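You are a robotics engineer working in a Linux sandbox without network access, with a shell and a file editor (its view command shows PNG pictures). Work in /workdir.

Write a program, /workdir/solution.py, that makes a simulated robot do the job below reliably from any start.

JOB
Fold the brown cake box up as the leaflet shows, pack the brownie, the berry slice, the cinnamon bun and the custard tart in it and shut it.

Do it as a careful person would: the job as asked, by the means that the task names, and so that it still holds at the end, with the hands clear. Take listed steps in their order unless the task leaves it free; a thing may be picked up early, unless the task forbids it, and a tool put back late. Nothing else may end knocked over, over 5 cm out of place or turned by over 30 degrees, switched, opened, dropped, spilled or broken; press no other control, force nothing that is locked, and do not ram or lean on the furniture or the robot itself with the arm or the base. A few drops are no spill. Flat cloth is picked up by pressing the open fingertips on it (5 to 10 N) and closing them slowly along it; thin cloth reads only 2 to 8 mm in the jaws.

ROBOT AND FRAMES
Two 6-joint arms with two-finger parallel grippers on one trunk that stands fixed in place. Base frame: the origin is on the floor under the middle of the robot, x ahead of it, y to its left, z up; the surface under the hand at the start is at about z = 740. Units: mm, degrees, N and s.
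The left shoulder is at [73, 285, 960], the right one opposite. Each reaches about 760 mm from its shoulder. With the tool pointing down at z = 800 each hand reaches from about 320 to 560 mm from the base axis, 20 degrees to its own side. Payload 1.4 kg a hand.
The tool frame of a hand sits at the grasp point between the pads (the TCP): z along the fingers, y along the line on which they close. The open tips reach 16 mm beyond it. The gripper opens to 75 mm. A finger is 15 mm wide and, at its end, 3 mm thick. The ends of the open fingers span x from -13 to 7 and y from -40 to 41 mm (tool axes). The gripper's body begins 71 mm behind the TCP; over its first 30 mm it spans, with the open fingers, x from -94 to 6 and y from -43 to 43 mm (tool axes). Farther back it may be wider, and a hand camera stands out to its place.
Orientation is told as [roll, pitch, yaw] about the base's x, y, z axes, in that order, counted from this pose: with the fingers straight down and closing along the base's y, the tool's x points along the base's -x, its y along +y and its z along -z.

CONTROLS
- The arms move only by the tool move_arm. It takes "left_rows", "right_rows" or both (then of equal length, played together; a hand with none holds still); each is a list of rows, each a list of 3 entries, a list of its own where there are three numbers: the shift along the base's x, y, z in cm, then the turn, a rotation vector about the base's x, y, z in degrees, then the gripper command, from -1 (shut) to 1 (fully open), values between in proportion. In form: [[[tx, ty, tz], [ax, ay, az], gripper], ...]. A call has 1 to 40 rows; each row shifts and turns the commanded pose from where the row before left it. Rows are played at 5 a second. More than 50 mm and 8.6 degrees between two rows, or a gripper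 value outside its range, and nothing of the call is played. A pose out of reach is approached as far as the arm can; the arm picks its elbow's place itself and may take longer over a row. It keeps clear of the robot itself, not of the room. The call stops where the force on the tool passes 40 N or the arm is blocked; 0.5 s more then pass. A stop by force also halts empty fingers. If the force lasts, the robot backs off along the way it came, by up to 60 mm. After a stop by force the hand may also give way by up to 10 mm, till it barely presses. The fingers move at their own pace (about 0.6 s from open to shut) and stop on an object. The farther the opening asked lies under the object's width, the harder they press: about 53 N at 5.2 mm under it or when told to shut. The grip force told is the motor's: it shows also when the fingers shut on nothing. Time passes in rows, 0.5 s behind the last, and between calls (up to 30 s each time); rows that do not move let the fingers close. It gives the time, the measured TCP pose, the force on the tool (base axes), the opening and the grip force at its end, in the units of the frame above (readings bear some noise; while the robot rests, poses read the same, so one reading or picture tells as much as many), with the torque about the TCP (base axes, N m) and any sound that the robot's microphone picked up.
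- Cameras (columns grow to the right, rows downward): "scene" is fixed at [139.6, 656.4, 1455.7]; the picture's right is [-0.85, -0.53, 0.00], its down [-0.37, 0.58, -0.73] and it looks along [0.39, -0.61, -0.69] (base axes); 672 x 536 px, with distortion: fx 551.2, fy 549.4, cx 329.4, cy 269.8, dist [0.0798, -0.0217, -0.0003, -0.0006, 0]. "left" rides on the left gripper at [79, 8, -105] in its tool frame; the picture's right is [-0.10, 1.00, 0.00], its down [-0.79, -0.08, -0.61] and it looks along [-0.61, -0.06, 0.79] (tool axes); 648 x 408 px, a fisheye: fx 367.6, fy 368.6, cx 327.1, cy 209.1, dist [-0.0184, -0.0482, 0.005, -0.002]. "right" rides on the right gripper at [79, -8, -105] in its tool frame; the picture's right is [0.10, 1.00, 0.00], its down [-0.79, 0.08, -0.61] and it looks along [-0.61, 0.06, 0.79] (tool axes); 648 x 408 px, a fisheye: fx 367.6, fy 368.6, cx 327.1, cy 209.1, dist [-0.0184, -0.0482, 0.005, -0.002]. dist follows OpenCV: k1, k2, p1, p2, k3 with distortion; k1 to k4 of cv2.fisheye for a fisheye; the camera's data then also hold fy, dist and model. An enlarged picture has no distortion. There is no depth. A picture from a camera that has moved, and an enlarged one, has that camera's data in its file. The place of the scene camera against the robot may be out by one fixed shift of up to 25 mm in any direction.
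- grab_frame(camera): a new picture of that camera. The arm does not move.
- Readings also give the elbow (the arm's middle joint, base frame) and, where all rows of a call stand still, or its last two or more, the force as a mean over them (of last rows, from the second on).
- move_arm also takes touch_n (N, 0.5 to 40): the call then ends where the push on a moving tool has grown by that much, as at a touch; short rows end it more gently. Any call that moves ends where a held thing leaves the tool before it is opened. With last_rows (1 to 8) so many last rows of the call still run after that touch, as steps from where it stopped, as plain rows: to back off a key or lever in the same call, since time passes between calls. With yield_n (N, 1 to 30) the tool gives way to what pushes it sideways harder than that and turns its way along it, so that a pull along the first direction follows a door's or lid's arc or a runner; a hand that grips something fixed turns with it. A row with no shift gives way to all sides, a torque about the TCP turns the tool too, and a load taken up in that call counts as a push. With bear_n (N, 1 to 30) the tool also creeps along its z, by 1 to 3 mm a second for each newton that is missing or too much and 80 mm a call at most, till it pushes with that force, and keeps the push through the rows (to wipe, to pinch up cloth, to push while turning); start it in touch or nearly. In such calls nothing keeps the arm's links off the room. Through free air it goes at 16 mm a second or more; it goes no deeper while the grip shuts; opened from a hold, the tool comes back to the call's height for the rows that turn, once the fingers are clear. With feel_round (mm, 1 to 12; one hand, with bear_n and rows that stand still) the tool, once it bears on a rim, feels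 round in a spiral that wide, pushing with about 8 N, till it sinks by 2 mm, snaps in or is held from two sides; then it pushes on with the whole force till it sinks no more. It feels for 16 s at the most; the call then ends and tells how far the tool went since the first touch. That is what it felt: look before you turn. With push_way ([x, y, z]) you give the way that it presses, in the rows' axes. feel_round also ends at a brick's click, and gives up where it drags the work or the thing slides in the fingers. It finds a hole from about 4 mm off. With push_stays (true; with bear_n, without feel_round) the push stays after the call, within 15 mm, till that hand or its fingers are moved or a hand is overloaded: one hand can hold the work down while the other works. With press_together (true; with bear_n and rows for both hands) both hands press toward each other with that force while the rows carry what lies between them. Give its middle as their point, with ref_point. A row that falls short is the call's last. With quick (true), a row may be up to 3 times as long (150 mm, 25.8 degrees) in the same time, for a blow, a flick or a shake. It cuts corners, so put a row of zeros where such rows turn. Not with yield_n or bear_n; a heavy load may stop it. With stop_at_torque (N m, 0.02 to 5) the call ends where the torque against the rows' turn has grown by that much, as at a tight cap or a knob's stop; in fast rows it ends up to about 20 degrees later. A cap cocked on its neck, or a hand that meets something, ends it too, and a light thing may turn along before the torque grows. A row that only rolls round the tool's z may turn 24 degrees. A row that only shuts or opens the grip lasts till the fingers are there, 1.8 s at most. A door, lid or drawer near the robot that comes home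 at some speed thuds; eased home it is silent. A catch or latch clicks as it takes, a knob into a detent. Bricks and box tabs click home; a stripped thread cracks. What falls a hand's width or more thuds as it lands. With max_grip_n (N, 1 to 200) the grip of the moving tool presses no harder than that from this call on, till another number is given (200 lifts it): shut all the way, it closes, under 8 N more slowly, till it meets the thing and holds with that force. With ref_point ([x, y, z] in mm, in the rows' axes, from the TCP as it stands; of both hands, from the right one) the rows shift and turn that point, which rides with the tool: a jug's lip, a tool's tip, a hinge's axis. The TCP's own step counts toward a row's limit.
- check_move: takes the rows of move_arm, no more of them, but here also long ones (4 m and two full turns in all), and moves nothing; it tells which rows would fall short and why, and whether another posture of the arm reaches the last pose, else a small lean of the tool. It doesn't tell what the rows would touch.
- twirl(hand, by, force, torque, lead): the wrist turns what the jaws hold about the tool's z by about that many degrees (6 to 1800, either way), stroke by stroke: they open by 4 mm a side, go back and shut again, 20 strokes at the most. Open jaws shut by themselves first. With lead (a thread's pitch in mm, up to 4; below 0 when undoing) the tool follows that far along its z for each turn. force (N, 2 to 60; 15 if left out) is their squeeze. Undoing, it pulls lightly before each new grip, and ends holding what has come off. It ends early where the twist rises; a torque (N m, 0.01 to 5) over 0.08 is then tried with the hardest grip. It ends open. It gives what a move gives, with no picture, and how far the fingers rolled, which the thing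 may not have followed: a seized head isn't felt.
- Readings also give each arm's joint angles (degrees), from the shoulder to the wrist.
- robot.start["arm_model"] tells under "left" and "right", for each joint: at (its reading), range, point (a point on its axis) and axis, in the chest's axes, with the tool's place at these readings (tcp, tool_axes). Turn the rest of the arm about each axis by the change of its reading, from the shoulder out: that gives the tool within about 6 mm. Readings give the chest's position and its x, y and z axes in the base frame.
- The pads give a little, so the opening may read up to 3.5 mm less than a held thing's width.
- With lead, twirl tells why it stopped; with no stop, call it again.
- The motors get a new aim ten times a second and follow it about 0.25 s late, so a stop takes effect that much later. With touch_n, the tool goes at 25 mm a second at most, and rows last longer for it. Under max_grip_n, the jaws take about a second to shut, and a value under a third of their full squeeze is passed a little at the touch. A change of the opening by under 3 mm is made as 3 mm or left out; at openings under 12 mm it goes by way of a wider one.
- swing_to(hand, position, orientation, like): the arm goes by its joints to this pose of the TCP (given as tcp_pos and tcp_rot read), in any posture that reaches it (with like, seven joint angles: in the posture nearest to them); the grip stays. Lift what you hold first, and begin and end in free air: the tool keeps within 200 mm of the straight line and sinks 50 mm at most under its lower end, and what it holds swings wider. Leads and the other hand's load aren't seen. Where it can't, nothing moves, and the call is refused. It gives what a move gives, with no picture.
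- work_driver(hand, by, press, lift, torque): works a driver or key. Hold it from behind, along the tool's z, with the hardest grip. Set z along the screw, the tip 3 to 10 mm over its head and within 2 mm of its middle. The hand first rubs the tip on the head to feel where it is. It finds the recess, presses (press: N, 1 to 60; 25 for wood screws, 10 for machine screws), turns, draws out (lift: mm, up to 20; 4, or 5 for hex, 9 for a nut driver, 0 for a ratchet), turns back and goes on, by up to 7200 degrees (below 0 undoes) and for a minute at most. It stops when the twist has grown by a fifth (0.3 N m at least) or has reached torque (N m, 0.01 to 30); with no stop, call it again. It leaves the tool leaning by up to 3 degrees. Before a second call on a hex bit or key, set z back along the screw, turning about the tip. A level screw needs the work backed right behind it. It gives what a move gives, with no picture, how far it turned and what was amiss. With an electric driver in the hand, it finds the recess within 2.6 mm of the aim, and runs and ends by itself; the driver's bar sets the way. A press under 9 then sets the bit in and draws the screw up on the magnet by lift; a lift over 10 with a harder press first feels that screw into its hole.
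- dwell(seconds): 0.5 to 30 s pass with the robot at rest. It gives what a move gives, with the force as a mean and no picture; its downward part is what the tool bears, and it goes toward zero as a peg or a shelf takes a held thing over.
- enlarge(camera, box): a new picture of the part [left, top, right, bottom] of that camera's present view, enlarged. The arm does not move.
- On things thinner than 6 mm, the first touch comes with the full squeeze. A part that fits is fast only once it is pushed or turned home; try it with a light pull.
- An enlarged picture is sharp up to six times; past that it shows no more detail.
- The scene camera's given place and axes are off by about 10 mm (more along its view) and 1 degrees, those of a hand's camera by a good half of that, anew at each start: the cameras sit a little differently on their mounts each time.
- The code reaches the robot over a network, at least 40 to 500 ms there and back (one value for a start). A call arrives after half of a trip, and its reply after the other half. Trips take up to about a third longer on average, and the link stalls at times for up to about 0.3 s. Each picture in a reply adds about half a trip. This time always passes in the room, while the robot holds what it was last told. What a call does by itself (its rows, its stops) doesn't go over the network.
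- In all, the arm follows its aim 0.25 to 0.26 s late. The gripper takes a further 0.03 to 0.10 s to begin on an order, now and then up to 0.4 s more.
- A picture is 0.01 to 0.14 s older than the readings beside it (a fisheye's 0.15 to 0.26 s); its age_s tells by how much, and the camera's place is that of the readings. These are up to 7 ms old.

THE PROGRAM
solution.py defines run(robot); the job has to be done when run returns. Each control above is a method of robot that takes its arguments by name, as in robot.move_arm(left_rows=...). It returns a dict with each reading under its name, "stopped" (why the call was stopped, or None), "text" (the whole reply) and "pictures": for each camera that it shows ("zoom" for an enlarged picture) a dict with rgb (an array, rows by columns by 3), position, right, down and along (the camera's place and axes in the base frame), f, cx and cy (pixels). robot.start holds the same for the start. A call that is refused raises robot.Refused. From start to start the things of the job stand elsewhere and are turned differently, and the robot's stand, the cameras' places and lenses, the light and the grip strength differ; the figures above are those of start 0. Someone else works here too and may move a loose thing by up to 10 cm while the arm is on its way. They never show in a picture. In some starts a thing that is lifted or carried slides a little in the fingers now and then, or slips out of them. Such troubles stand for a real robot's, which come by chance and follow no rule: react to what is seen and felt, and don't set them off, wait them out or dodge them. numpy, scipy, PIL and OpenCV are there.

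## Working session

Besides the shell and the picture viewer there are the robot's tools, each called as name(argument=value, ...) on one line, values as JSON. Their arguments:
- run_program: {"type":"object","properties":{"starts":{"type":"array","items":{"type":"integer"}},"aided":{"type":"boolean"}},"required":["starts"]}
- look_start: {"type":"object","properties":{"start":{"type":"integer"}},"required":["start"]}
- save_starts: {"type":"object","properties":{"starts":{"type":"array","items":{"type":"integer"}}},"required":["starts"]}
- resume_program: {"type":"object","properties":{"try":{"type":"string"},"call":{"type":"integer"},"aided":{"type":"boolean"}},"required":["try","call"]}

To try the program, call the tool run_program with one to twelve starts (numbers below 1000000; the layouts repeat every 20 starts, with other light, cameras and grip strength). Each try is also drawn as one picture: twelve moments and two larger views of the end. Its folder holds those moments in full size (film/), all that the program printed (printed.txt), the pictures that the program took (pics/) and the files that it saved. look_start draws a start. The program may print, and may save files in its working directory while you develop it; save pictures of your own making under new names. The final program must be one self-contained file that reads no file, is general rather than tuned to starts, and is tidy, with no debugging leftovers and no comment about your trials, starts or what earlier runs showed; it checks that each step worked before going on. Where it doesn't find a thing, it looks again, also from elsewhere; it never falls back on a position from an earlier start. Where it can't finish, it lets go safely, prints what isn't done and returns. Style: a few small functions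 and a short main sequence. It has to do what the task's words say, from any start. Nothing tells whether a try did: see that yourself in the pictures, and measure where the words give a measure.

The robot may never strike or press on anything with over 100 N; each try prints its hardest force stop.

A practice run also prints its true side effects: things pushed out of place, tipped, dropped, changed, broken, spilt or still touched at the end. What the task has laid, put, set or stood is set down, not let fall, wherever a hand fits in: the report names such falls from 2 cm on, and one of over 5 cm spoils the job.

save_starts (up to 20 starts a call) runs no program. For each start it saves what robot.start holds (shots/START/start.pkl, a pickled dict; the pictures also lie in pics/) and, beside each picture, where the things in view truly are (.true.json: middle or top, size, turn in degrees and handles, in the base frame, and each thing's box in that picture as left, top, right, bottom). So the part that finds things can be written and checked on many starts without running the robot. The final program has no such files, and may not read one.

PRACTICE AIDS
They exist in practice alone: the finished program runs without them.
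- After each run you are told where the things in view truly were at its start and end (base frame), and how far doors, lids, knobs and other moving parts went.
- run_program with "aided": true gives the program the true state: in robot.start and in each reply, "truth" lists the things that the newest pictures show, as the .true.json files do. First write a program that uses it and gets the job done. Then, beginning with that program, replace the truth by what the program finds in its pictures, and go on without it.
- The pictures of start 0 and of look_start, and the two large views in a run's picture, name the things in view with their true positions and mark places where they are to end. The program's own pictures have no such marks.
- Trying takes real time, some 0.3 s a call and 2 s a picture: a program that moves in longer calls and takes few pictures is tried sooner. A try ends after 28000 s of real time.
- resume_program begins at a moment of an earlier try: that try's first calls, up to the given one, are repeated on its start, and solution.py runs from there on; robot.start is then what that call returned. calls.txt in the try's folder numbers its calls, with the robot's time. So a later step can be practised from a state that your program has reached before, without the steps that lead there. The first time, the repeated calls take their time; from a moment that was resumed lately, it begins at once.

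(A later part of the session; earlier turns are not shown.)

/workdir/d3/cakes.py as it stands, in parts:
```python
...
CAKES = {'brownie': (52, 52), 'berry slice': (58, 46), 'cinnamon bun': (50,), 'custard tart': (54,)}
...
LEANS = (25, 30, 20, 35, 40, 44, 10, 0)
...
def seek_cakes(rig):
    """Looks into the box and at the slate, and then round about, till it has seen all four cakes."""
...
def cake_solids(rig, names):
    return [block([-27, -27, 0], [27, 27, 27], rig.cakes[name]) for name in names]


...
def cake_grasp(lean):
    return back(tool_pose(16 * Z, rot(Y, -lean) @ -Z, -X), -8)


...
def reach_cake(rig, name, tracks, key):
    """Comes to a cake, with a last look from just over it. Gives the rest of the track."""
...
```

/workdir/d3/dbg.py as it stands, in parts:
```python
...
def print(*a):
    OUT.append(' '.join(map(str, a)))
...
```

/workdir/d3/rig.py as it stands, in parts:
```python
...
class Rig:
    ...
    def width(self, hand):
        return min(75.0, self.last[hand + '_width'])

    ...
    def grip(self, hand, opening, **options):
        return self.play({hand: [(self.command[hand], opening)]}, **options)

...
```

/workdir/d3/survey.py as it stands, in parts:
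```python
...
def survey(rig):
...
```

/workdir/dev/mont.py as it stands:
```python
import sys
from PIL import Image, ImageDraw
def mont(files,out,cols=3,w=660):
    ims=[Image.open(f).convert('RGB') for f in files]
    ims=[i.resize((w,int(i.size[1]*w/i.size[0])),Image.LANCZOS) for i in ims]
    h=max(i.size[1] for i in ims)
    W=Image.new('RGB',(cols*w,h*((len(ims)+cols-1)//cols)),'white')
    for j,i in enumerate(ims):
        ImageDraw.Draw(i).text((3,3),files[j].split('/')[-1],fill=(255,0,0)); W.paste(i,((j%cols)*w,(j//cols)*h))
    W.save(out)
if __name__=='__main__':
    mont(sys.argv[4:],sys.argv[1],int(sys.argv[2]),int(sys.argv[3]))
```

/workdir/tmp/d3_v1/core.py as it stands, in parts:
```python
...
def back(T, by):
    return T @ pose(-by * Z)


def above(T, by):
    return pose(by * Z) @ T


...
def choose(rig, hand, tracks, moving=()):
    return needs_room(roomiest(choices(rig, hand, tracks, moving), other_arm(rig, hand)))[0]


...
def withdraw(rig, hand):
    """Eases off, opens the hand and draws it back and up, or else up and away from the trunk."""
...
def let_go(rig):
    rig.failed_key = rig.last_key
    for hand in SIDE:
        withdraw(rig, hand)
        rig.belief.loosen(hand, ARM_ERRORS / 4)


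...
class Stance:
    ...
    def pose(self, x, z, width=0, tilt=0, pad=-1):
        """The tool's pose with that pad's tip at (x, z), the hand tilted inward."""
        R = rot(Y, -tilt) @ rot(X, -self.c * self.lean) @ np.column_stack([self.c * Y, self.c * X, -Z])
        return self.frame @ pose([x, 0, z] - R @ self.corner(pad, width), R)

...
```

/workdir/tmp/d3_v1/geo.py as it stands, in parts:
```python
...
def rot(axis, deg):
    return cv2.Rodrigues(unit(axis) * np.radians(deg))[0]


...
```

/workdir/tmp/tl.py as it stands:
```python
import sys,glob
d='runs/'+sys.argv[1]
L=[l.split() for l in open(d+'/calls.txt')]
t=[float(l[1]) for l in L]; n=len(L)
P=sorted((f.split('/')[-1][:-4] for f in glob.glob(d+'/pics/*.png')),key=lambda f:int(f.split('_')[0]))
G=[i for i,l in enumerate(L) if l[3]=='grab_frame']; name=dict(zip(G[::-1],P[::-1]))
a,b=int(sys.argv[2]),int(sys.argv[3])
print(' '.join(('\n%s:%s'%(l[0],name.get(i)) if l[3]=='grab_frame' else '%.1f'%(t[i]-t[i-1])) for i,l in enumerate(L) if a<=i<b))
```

```bash
cd /workdir && P=runs/119_start376/pics; python3 dev/mont.py tmp/m.png 4 430 $P/{550,574,581,586,610,617,620,623,629,636,657,670,698,707,734}_right.png runs/119_start375/pics/751_right.png
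```

```text
(no output)
```

View /workdir/tmp/m.png

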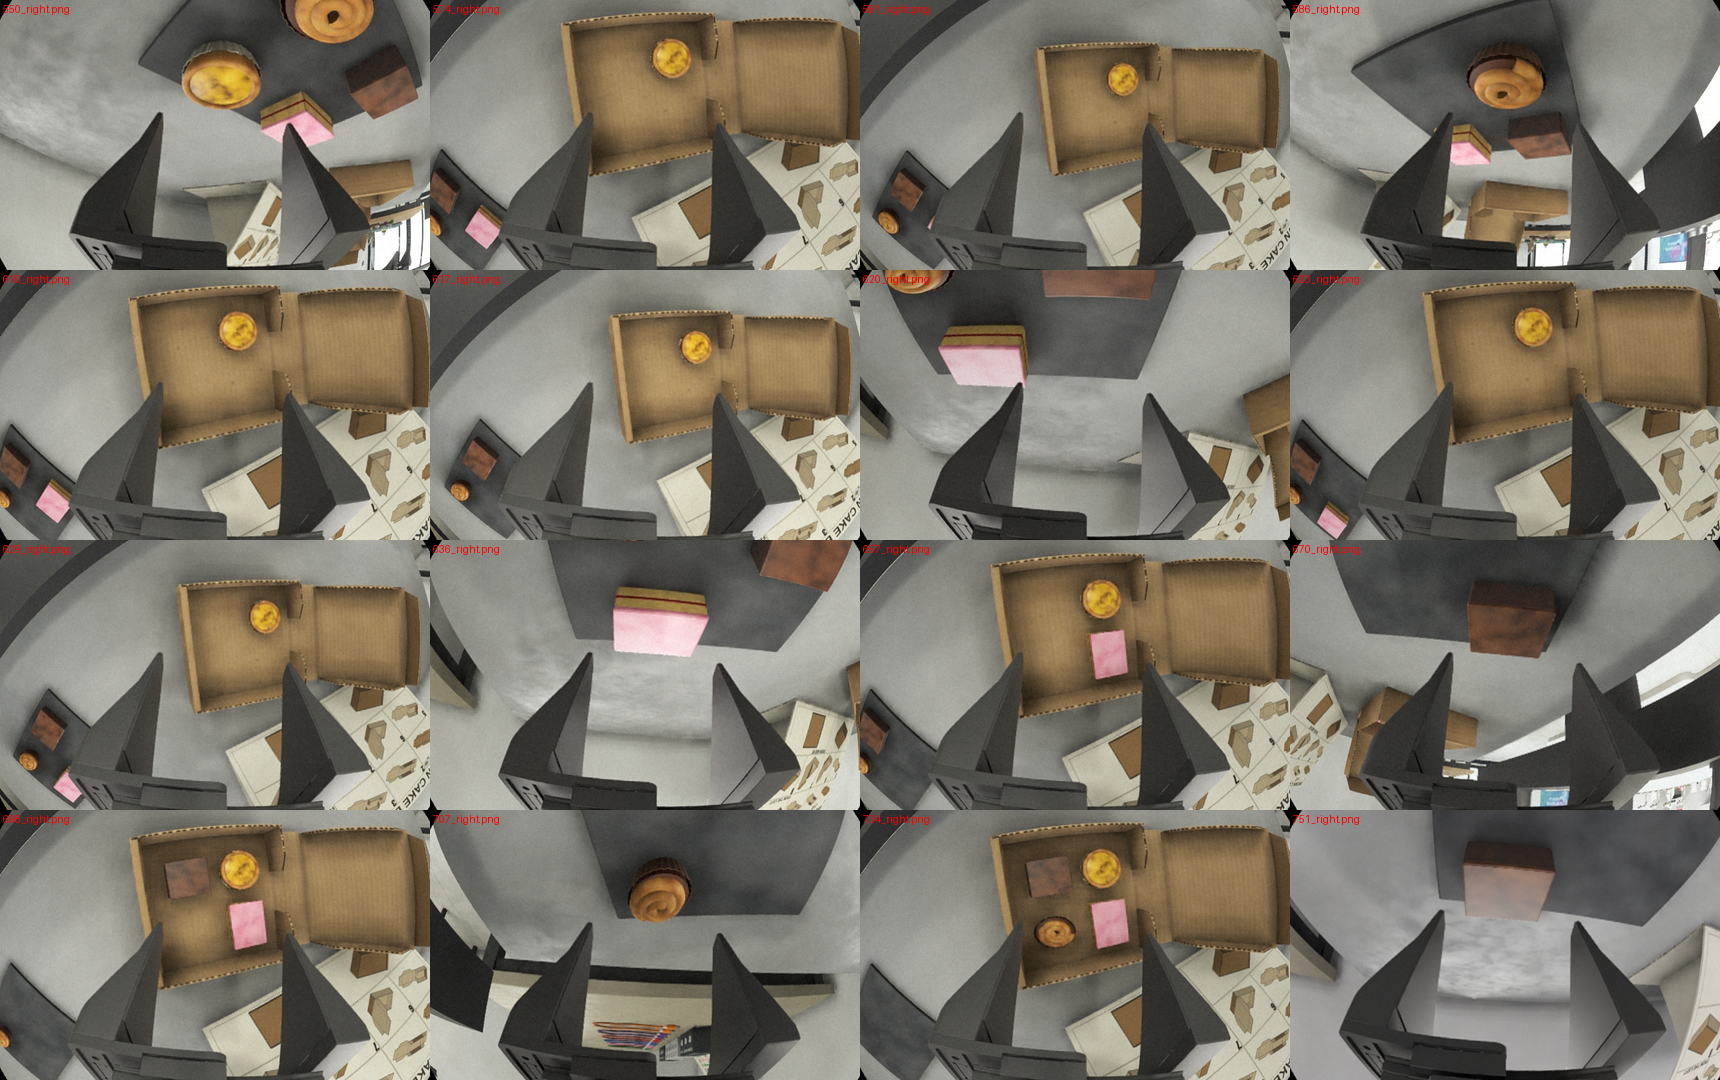

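```bash
cd /workdir && for r in 106 107 110; do echo "=== $r"; tail -32 runs/${r}_start348/solution.py | cut -c1-220; done; echo; python3 tmp/tl.py 111_start352 430 560 | tail -22
```

```text
=== 106
import numpy as np
def run(robot):
    def s(r): return '%.1f/%.1f' % (r['right_width'], r['right_gripper_force']) + ('!' if r.get('stopped') else '')
    def go(rows, **k):
        return robot.move_arm(right_rows=[[list(map(float, d)), [0, 0, 0], w / 37.5 - 1] for d, w in rows], **k)
    O = (0, 0, 0)
    print('start', s(robot.start), robot.start['right_tcp_pos'])
    w = robot.start['right_width'] - 0.3
    print('hold', *[s(go([(O, w)])) for _ in range(8)])
    for cap in (2, 2.5, 3):
        out = []
        for _ in range(14):
            go([(O, 75)] * 3, max_grip_n=200)
            r = go([(O, 0)] * 15, max_grip_n=cap); w = r['right_width'] - 0.3
            f = np.mean([go([(O, w)])['right_gripper_force'] for _ in range(4)])
            out.append(s(r) + '>%.1f' % f)
        print(cap, *out)
=== 107
import numpy as np
def run(robot):
    def s(r): return '%.1f/%.1f' % (r['right_width'], r['right_gripper_force']) + ('!' if r.get('stopped') else '')
    def go(rows, **k):
        return robot.move_arm(right_rows=[[list(map(float, d)), [0, 0, 0], w / 37.5 - 1] for d, w in rows], **k)
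    O = (0, 0, 0)
    w = robot.start['right_width'] - 0.3
    print('lift', s(go([((0, 0, 0.9), w)] * 2)))
    print('shake', *[s(go([((0, d, 0), w) for d in (-2, -2, 2, 2) * 3])) for _ in range(5)])
    print('regrip', *[s(go([(O, 0)] * 15, max_grip_n=2)) + ' ' + s(go([((0, d, 0), w) for d in (-1, 1)])) for _ in range(4)])
    print('down', s(go([((0, 0, -0.9), w)] * 2)))
    for _ in range(12):
        go([(O, 75)] * 3, max_grip_n=200)
        print(*[s(go([(O, 0)] * (15 if cap < 2 else 8), max_grip_n=cap)) for cap in (1.5, 2, 2.5, 3)])
=== 110
import numpy as np
def run(robot):
    def s(r): return '%.1f/%.1f' % (r['right_width'], r['right_gripper_force']) + ('!' if r.get('stopped') else '')
    def go(ws, **k):
        return robot.move_arm(right_rows=[[[0, 0, 0], [0, 0, 0], w / 37.5 - 1] for w in ws], **k)
    for cap in (2, 2.5, 3.5):
        out = []
        for _ in range(20):
            go([75] * 3, max_grip_n=200)
            r = go([0] * 15, max_grip_n=2)
            if r['right_width'] > 48 or len(out) < 3: out.append(s(r) + '>' + s(go([r['right_width'] - 3] * 6, max_grip_n=cap)))
        print(cap, *out)

2.3 1.8 0.9 0.9 1.1 0.9 0.9 0.8 0.9 0.9 0.9 0.9 1.1 3.1 5.2 2.9 
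447:497_left 7.3 5.4 
450:501_right 2.0 1.7 2.6 1.5 1.3 2.2 
457:508_left 2.0 2.1 1.7 1.7 1.0 7.4 3.4 4.4 
466:517_left 6.0 
468:519_left 2.2 2.0 3.7 1.6 1.1 1.5 2.4 2.4 4.4 
478:530_left 6.8 6.4 1.3 1.3 4.5 
484:536_left 2.3 1.9 4.2 1.5 1.7 1.9 3.3 1.5 1.5 4.2 
495:548_left 8.1 
497:550_left 2.2 1.8 2.8 1.3 3.3 1.5 1.4 3.2 
506:559_left 9.2 
508:561_left 2.2 3.4 4.0 1.7 3.4 2.5 
515:569_left 7.7 5.7 1.3 1.3 2.7 
521:575_left 2.2 1.9 4.4 2.0 3.3 1.5 1.5 5.2 
530:584_left 7.5 
532:587_left 2.4 3.1 4.1 1.7 3.3 4.0 
539:594_left 8.6 4.5 1.3 1.3 3.2 
545:600_left 2.0 1.9 3.3 1.9 3.3 1.5 1.7 3.2 
554:609_left 7.9 4.7 3.5 2.8 
559:615_right 2.7
```

```bash
cd /workdir && cat d3/core.py; cat d3/main.py; cat d3/final.sh; wc -l d3/*.py solution.py; nproc
```

```text
# ---------------------------------------------------------------- planning
# A track is a list of parts, a part a list of (pose, opening); the first part brings the hand to the card.
# A step offers its tracks as tracks(box, angles), each under a key.

ELBOW_ROOM = 35
PARK = {hand: ik(hand, pose([250, 560 * s, 960], rot(Z, 50 * s) @ DOWN)) for hand, s in SIDE.items()}


def tool_pose(tips, way, camera):
    """The tool with the middle of its fingertips at a point, pointing this way, its camera toward that side."""
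    z = unit(way)
    x = unit(camera - np.dot(camera, z) * z)
    return pose(np.asarray(tips, float) - 16 * z, np.column_stack([x, np.cross(z, x), z]))


def back(T, by):
    return T @ pose(-by * Z)


def above(T, by):
    return pose(by * Z) @ T


def at_height(T, z):
    return above(T, z - T[2, 3])


def cards(box, angles, but=()):
    """The panels that stand off the table, as solids."""
    return [SHAPES[name][0] @ inv(box @ T) for name, T in folded(angles).items() if name not in but and apply(T, SHAPES[name][1])[:, 2].max() > 9]


def likely_cards(belief, box):
    """The card as solids, with the flaps that are not known at several angles."""
    spreads = {crease: belief.spread(crease)[0] for crease in belief.unsure() if belief.spread(crease)[0] > 9}
    return [solid for k in ((-1.6, 0, 1.6) if spreads else (0,))
            for solid in cards(box, {crease: angle + k * spreads.get(crease, 0) for crease, angle in belief.angles().items()})]


def other_arm(rig, hand):
    """Balls on the other arm, where it holds something or else where it is parked."""
    hand = OTHER[hand]
    return balls(hand, rig.joints(hand) if hand in rig.busy else PARK[hand], rig.width(hand))


def spare(rig, b, card):
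    """The room round an arm's balls, in mm; a mm from the card counts as 3."""
    palm = b[:-11][b[:-11, 3] > 12]
    return min(clearance(b[:-3], BODY + rig.leaflet + rig.food), 3 * clearance(b, card), gap(palm, b[-3:]), (palm[:, 2] - palm[:, 3]).min() - TABLE + 10)


def choices(rig, hand, tracks, moving=(), box=None):
    """(room, key, balls on the arm's way) for each track that the hand could take; a degree left to a joint counts as 3 mm."""
    box, angles = rig.belief.box() if box is None else box, rig.belief.angles()
    whole, still = likely_cards(rig.belief, box), cards(box, angles, moving)
    for key, track in tracks(box, angles):
        stops = [(T, width, still if i else whole) for i, part in enumerate(track) for T, width in part[:-1:max(1, len(part) // 4)] + part[-1:]]
        joints = [rig.belief.joints(hand, T) for T, _, _ in stops]
        least = min(min(3 * margin(q), 2 * (q[2] - 30)) for q in joints)
        if least > 0:
            way = [balls(hand, q, width, T) for q, (T, width, _) in zip(joints, stops)]
            yield min(least, *(spare(rig, b, stop[2]) for b, stop in zip(way, stops))) - 9 * (key == rig.failed_key), key, np.vstack(way)


def first_best(plans, enough):
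    """Of plans that begin with their room, the first with enough, or else that with the most."""
    best = (-np.inf, None, None)
    for plan in plans:
        best = max(best, plan, key=lambda plan: plan[0])
        if best[0] >= enough:
            break
    return best


def roomiest(options, arm, enough=30):
    return first_best(((min(least, gap(way, arm) - ELBOW_ROOM), key, way) for least, key, way in options), enough)


def roomiest_pair(lefts, rights, enough=25):
    """(room, the left hand's key, the right one's) for two hands that work at once."""
    lefts, rights = (sorted(options, key=lambda option: -min(option[0], enough)) for options in (lefts, rights))
    best = (-np.inf, None, None)
    for left, right in product(lefts, rights):
        if min(left[0], right[0], enough) > best[0]:
            best = max(best, (min(left[0], right[0], gap(left[2], right[2]) - ELBOW_ROOM), left[1], right[1]), key=lambda plan: plan[0])
    return best


def standing_room(rig, box, angles):
    """The room that the box would have on the table at this place."""
    P = apply(box, edge_points(folded(angles), slice(None, None, 3))[0])
    walls = apply(box, [[-87, -45, 0], [-87, 45, 0], [0, 91, 0]])[:, 0].min() - rig.table_edge
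    return min(clearance(np.c_[P, np.zeros(len(P))], BODY + rig.leaflet + rig.food), walls + 25)


def best_place(rig, usual, work, enough=25, turn=8):
    """A place for the box near the usual (x, y, yaw), with room for it and, by work(box), for the hands."""
    offsets = np.array(list(product(range(-3, 4), range(-3, 4), range(-3, 4) if turn else [0])))
    best, now, angles = (-np.inf, None), rig.belief.box(), rig.belief.angles()
    for offset in offsets[np.argsort((offsets**2).sum(1), kind='stable')]:
        x, y, yaw = usual + offset * [20, 25, turn]
        box = pose([x, y, now[2, 3]], rot(Z, yaw))
        least = min(standing_room(rig, B, angles) + more for B, more in zip(between(now, box, 3)[1:], (15, 0)))
        if least > best[0]:
            best = max(best, (min(least, work(box)), box), key=lambda b: b[0])
        if best[0] > enough - 1.5 * (offset**2).sum():
            break
    print('  place room %.0f' % best[0], untwist(best[1])[[0, 1, 5]])  # DEBUG
    return needs_room(best)[0]


# ---------------------------------------------------------------- moving

def follow(rig, hand, part, force=None, **options):
    if not rig.play({hand: [(rig.aim(hand, T, force), width) for T, width in part]}, **options):
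        raise Trouble(f'the {hand} hand ran into something')


def joint_path(corners):
    """Joint angles a row apart, from the first of these to the last."""
    return [q for a, b in zip(corners, corners[1:]) if np.abs(b - a).max() > 0.01
            for q in np.linspace(a, b, int(np.abs((b - a) / [4.5, 4.5, 5, 7, 7, 7]).max()) + 2)[1:]]


def travel(rig, hand, goal, width):
    """Swings the arm to these joint angles, raised as far as it takes to clear what is in the way."""
    start, card, arm = rig.joints(hand), likely_cards(rig.belief, rig.belief.box()), balls(OTHER[hand], rig.joints(OTHER[hand]), 75)

    def raised(first, second, bend):
        up = np.array([0, -1, bend, 1 - bend, 0, 0])
        return joint_path([start, *np.clip([start + first * up, goal + second * up], LOW + 3, HIGH - 3), goal])

    def cost(path):
        return sum(max(0, 70 - min(spare(rig, b, card), gap(b, arm) - ELBOW_ROOM))**2 for b in (balls(hand, q, 75) for q in path)) + 300 * len(path)

    if np.abs(goal - start).max() > 1:
        path = min((raised(a, b, bend) for a in (0, 12, 28) for b in (0, 12, 28) for bend in (0, 0.6)), key=cost)
        rig.play({hand: [(fk(hand, q), width) for q in path]}, step=48, turn=8.4, max_grip_n=200)
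        rig.command[hand] = rig.reading(hand)
        if np.abs(rig.joints(hand) - goal).max() > 12:
            raise Trouble(f'the {hand} arm did not get through')


def park(rig, hand):
    if hand not in rig.busy and np.abs(rig.joints(hand) - PARK[hand]).max() > 6:
        travel(rig, hand, PARK[hand], 75)


def choose(rig, hand, tracks, moving=()):
    return needs_room(roomiest(choices(rig, hand, tracks, moving), other_arm(rig, hand)))[0]


def needs_room(plan):
    if len(plan) != 2: said('  room %.0f' % plan[0], *[p for p in plan[1:] if isinstance(p, tuple)])  # DEBUG
    if plan[0] < -10:
        raise Trouble('there is no room to work')
    return plan[1:]


def go_to(rig, hand, tracks, key):
    park(rig, OTHER[hand])
    rig.last_key = key
    start, width = dict(tracks(rig.belief.box(), rig.belief.angles()))[key][0][0]
    travel(rig, hand, rig.joints_for(hand, start), width)


def approach(rig, hand, tracks, key):
    """Goes to the start of a track and looks there. Gives the track as the box is then seen."""
    belief, before = rig.belief, rig.belief.box()
    go_to(rig, hand, tracks, key)
    if not rig.look(hand):
        raise Trouble(f'the {hand} hand does not see the box')
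    if np.linalg.norm(untwist(inv(before) @ belief.box()) * [1, 1, 1, 0, 0, 2]) > 35:
        raise Trouble('the box has been moved')
    return dict(tracks(belief.box(), belief.angles()))[key]


def press(rig, hand, T, force, at=TIP, deepest=15):
    """Builds up this push, a mostly downward one, at that point of the tool, over the pose T and not far under it."""
    for _ in range(8):
        pressed, height = -rig.push(hand)[2], (rig.tool(hand) - T)[2, 3]
        if pressed > -force[2] - 4 or height < -deepest:
            break
        rig.go(hand, above(T, height), force=force * min(1, (pressed + 10) / -force[2]), at=at, step=8)


def withdraw(rig, hand):
    """Eases off, opens the hand and draws it back and up, or else up and away from the trunk."""
    T, opening = rig.reading(hand), min(75, rig.width(hand) + 27)
    if np.abs(rig.joints(hand) - PARK[hand]).max() > 6:
        way = [(T, rig.opening[hand]), *[(T, opening)] * 3, (above(back(T, 50), 35), opening)]
        if not rig.play({hand: way}, step=15, max_grip_n=200):
            rig.play({hand: [(pose([15, 0, 80]) @ T, opening)]}, step=15)
    rig.busy.discard(hand)


def let_go(rig):
    rig.failed_key = rig.last_key
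    for hand in SIDE:
        withdraw(rig, hand)
        rig.belief.loosen(hand, ARM_ERRORS / 4)


def between(A, B, count):
    """Poses from A to B, both lying flat."""
    turn = untwist(B @ inv(A))[5]
    return [pose(A[:3, 3] + f * (B - A)[:3, 3], rot(Z, f * turn) @ A[:3, :3]) for f in np.linspace(0, 1, count)]


class Stance:
    """A hand's way of working at a crease. In the crease's frame x points outward, away from the floor of the box.
    The fingers close along x, the camera lies toward c * y, and the hand leans toward the camera.
    Pad 1 is the outer one, pad -1 the inner one, 0 their middle."""

    def __init__(self, rig, hand, box, crease, offset, c, lean):
        _, at, axis, _ = PANELS[crease]
        self.rig, self.hand, self.crease, self.c, self.lean = rig, hand, crease, c, lean
        self.frame = box @ pose(np.array([*at, 0]) + offset * np.abs(axis), np.column_stack([np.cross(Z, axis), -axis, Z]))

    def corner(self, pad, width):
        return np.array([np.interp(self.lean, [-5, 5], [-5, 6.5]), self.c * pad * width / 2, 16])

    def pose(self, x, z, width=0, tilt=0, pad=-1):
        """The tool's pose with that pad's tip at (x, z), the hand tilted inward."""
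        R = rot(Y, -tilt) @ rot(X, -self.c * self.lean) @ np.column_stack([self.c * Y, self.c * X, -Z])
        return self.frame @ pose([x, 0, z] - R @ self.corner(pad, width), R)

    def part(self, keys):
        return [(self.pose(*key), key[2]) for key in keys]

    def stop(self, x, z, width=0, tilt=0, pad=-1, force=(0, 0), opening=None):
        aim = self.rig.aim(self.hand, self.pose(x, z, width, tilt, pad), self.frame[:3, [0, 2]] @ force, self.corner(pad, width))
        return aim, width if opening is None else opening

    def go(self, *stops, **options):
        if not self.rig.play({self.hand: stops}, **options):
            raise Trouble(f'the {self.hand} hand ran into something')

    def width(self):
        return self.rig.width(self.hand)

    def tip(self, pad=-1, more=0):
        return apply(inv(self.frame) @ self.rig.tool(self.hand), self.corner(pad, self.width() + more))[[0, 2]]

    def tilt(self):
        return np.degrees(np.arcsin(self.c * self.rig.tool(self.hand)[2, 1]))

    def push(self):
        return self.rig.push(self.hand) @ self.frame[:3, [0, 2]]


def stances(rig, hand, crease, offsets, leans, parts):
    """The tracks that these parts, lists of (x, z, width, tilt), give in each stance."""
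    def tracks(box, angles):
        for key in ((offset, c, lean) for lean in leans for offset in offsets for c in (-1, 1)):
            yield key, [Stance(rig, hand, box, crease, *key).part(keys) for keys in parts]
    return tracks


# ---------------------------------------------------------------- the job

STEPS = {'find the box and the cakes': survey, 'fold the side walls up': raise_sides, 'fold the ears in': fold_ears,
         'fold the front wall up and roll the inner wall over': raise_front, 'raise the back wall and the lid': raise_lid,
         'fold the wings and the tuck in': fold_lid_flaps, 'pack the cakes': pack_cakes, 'shut the lid': shut_box}


def run(robot):
    rig, to_do = Rig(robot), dict(STEPS)
    try:
        for task, step in STEPS.items():
            step(rig)
            del to_do[task]
        print('The box is folded, packed and shut.')
    except (Trouble, robot.Refused) as trouble:
        print(f'Stopped: {trouble}. Not done: {"; ".join(to_do)}.')
        let_go(rig)
    for hand in SIDE:
        with suppress(Trouble, robot.Refused):
            park(rig, hand)
#!/bin/bash
cd /workdir/d3
( cat head.txt; for m in geo arm blank eye belief rig core survey carry sides flaps front lid cakes close main; do cat $m.py; done ) | grep -v '# DEBUG$' | python3 -c "
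import sys,re; print(re.sub(r'\n{4,}','\n\n\n',sys.stdin.read()).rstrip())" > /workdir/solution.py
cd /workdir; python3 d3/lint.py; wc solution.py
   101 d3/arm.py
   153 d3/belief.py
   113 d3/blank.py
   201 d3/cakes.py
    95 d3/carry.py
    95 d3/close.py
   259 d3/core.py
   112 d3/dbg.py
    15 d3/e1.py
    19 d3/e2.py
    19 d3/e2_full.py
    40 d3/e3.py
     7 d3/e4.py
    98 d3/eye.py
    79 d3/flaps.py
   116 d3/front.py
   110 d3/geo.py
   113 d3/lid.py
    24 d3/lint.py
    22 d3/main.py
    50 d3/off.py
   148 d3/rig.py
    50 d3/shut.py
    88 d3/sides.py
   154 d3/survey.py
  1910 solution.py
  4191 total
2
```

```bash
cd /workdir && cat > d3/e5.py <<'EOF'


def take_tracks(name, cake, box, angles):
    for lean, turn in product(LEANS, (0, 180, 90, 270) if len(CAKES[name]) > 1 else range(0, 360, 30)):
        T = cake @ pose(R=rot(Z, turn)) @ cake_grasp(lean)
        yield (lean, turn, 0), ([(above(back(T, 60), 25), 75), (above(T, 35), 75), (T, 75)], [(above(T, 40), 0)])


def trial(rig):
    rng = np.random.default_rng(3)
    survey(rig)
    seek_cakes(rig)
    s = lambda: '%.1f/%.1f' % (rig.last['right_width'], rig.last['right_gripper_force'])
    for name in CAKES:
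        try:
            rig.food = cake_solids(rig, set(CAKES) - {name})
            key = choose(rig, 'right', partial(take_tracks, name, rig.cakes[name]))
            reach_cake(rig, name, partial(take_tracks, name), key)
            rig.grip('right', 0, max_grip_n=1, wait=16)
            w0 = rig.width('right'); print('G', name[:3], 'first', s())
            for cap in (1, 1.5, 2):
                out = []
                for i in range(10 if cap < 2 else 6):
                    rig.grip('right', w0 + 9 + rng.uniform(0, 3.2), max_grip_n=200, wait=1)
                    rig.grip('right', 0, max_grip_n=cap, wait=7)
                    out.append(s())
                print('G', name[:3], cap, *out)
            for i in range(2):
                rig.grip('right', w0 + 7 + rng.uniform(0, 3.2), max_grip_n=200, wait=1)
                out = []
                while rig.last['right_gripper_force'] < 1.3 and rig.opening['right'] > 33:
                    rig.grip('right', rig.opening['right'] - 3.2, wait=2)
                    out.append('%.1f>' % rig.opening['right'] + s())
                print('S', name[:3], *out)
            rig.grip('right', 75, wait=2)
            withdraw(rig, 'right')
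        except Trouble as t:
            print('Another', t); let_go(rig)
EOF
d3/mk.sh carry.py sides.py flaps.py front.py lid.py cakes.py close.py e5.py; grep -n "def survey" -A 45 d3/survey.py
```

```text
87:def survey(rig):
88-    rig.look('left', spans=(250,))
89-    seen = []
90-    for more_turn in (0, 30):
91-        seen += table_views(rig, more_turn)
92-        views, found = zip(*seen)
93-        if any(found) and furnish(rig, views):
94-            print('edge', rig.table_edge, 'slate', untwist(rig.slate)[[0, 1, 5]], len(rig.leaflet), found, bstr(rig.belief))  # DEBUG
95-            return
96-    raise Trouble('the box or the slate is not found')
97-
98-
99-def view_tracks(x, y, bearing, box, angles):
100-    """Looks down past the fingertips at a point of the box; from higher up, the hand has to slant away from its shoulder."""
101-    at = apply(box, [x, y, 0])
102-    axis = np.cross(unit([at[0] - 60, at[1] - 300, 0]), Z)
103-    for (height, slant), turn in product(((215, 0), (185, 0), (250, 0), (250, 10), (250, 16)), (0, 20, -20, 40, -40)):
104-        way = box[:3, :3] @ rot(Z, bearing + turn) @ X
105-        yield (turn, height, slant), [[(hinge(at, axis, slant) @ tool_pose(at + height * (Z - 0.49 * way), -Z, -way), 75)]]
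106-
107-
108-def glance(rig, tracks, enough, shifted):
109-    """Looks at the box with the left hand's camera from the end of one of these tracks. False if it is not seen."""
110-    room, key, _ = roomiest(choices(rig, 'left', tracks), other_arm(rig, 'left'), enough)
111-    with suppress(Trouble):
112-        if room > 0:
113-            go_to(rig, 'left', tracks, key)
114-            return rig.look('left', shifted)
115-    return False
116-
117-
118-def inspect(rig):
119-    """Looks down on the box, from one side after another, till its place and its creases are known."""
120-    belief, seen = rig.belief, False
121-    on_lid = set(belief.unsure()) & set(family('back')) or belief.angles()['lid'] > 15
122-    aside = {(('side', 1),): 60, (('side', -1),): -35}.get(tuple(belief.unsure()), 0)  # brings a side wall's end out from behind the fingers
123-    for view in ((0, 130, 0), (0, 130, 50), (0, 100, -50)) if on_lid else ((aside, 0, -90), (0, 0, 0), (0, 0, 70)):
124-        seen = glance(rig, partial(view_tracks, *view), 55 if on_lid else 30, 0 if seen else 10) or seen
125-        for crease, angle in belief.angles().items():
126-            belief.loosen(crease, 8 * (angle > 10 and not seen))
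127-        if seen and not belief.unsure():
128-            break
129-    if not seen:
130-        belief.loosen('box', [60, 60, 0, 0, 0, 15])
131-        if not any(found for _, found in table_views(rig)):
132-            raise Trouble('the box is lost')
```

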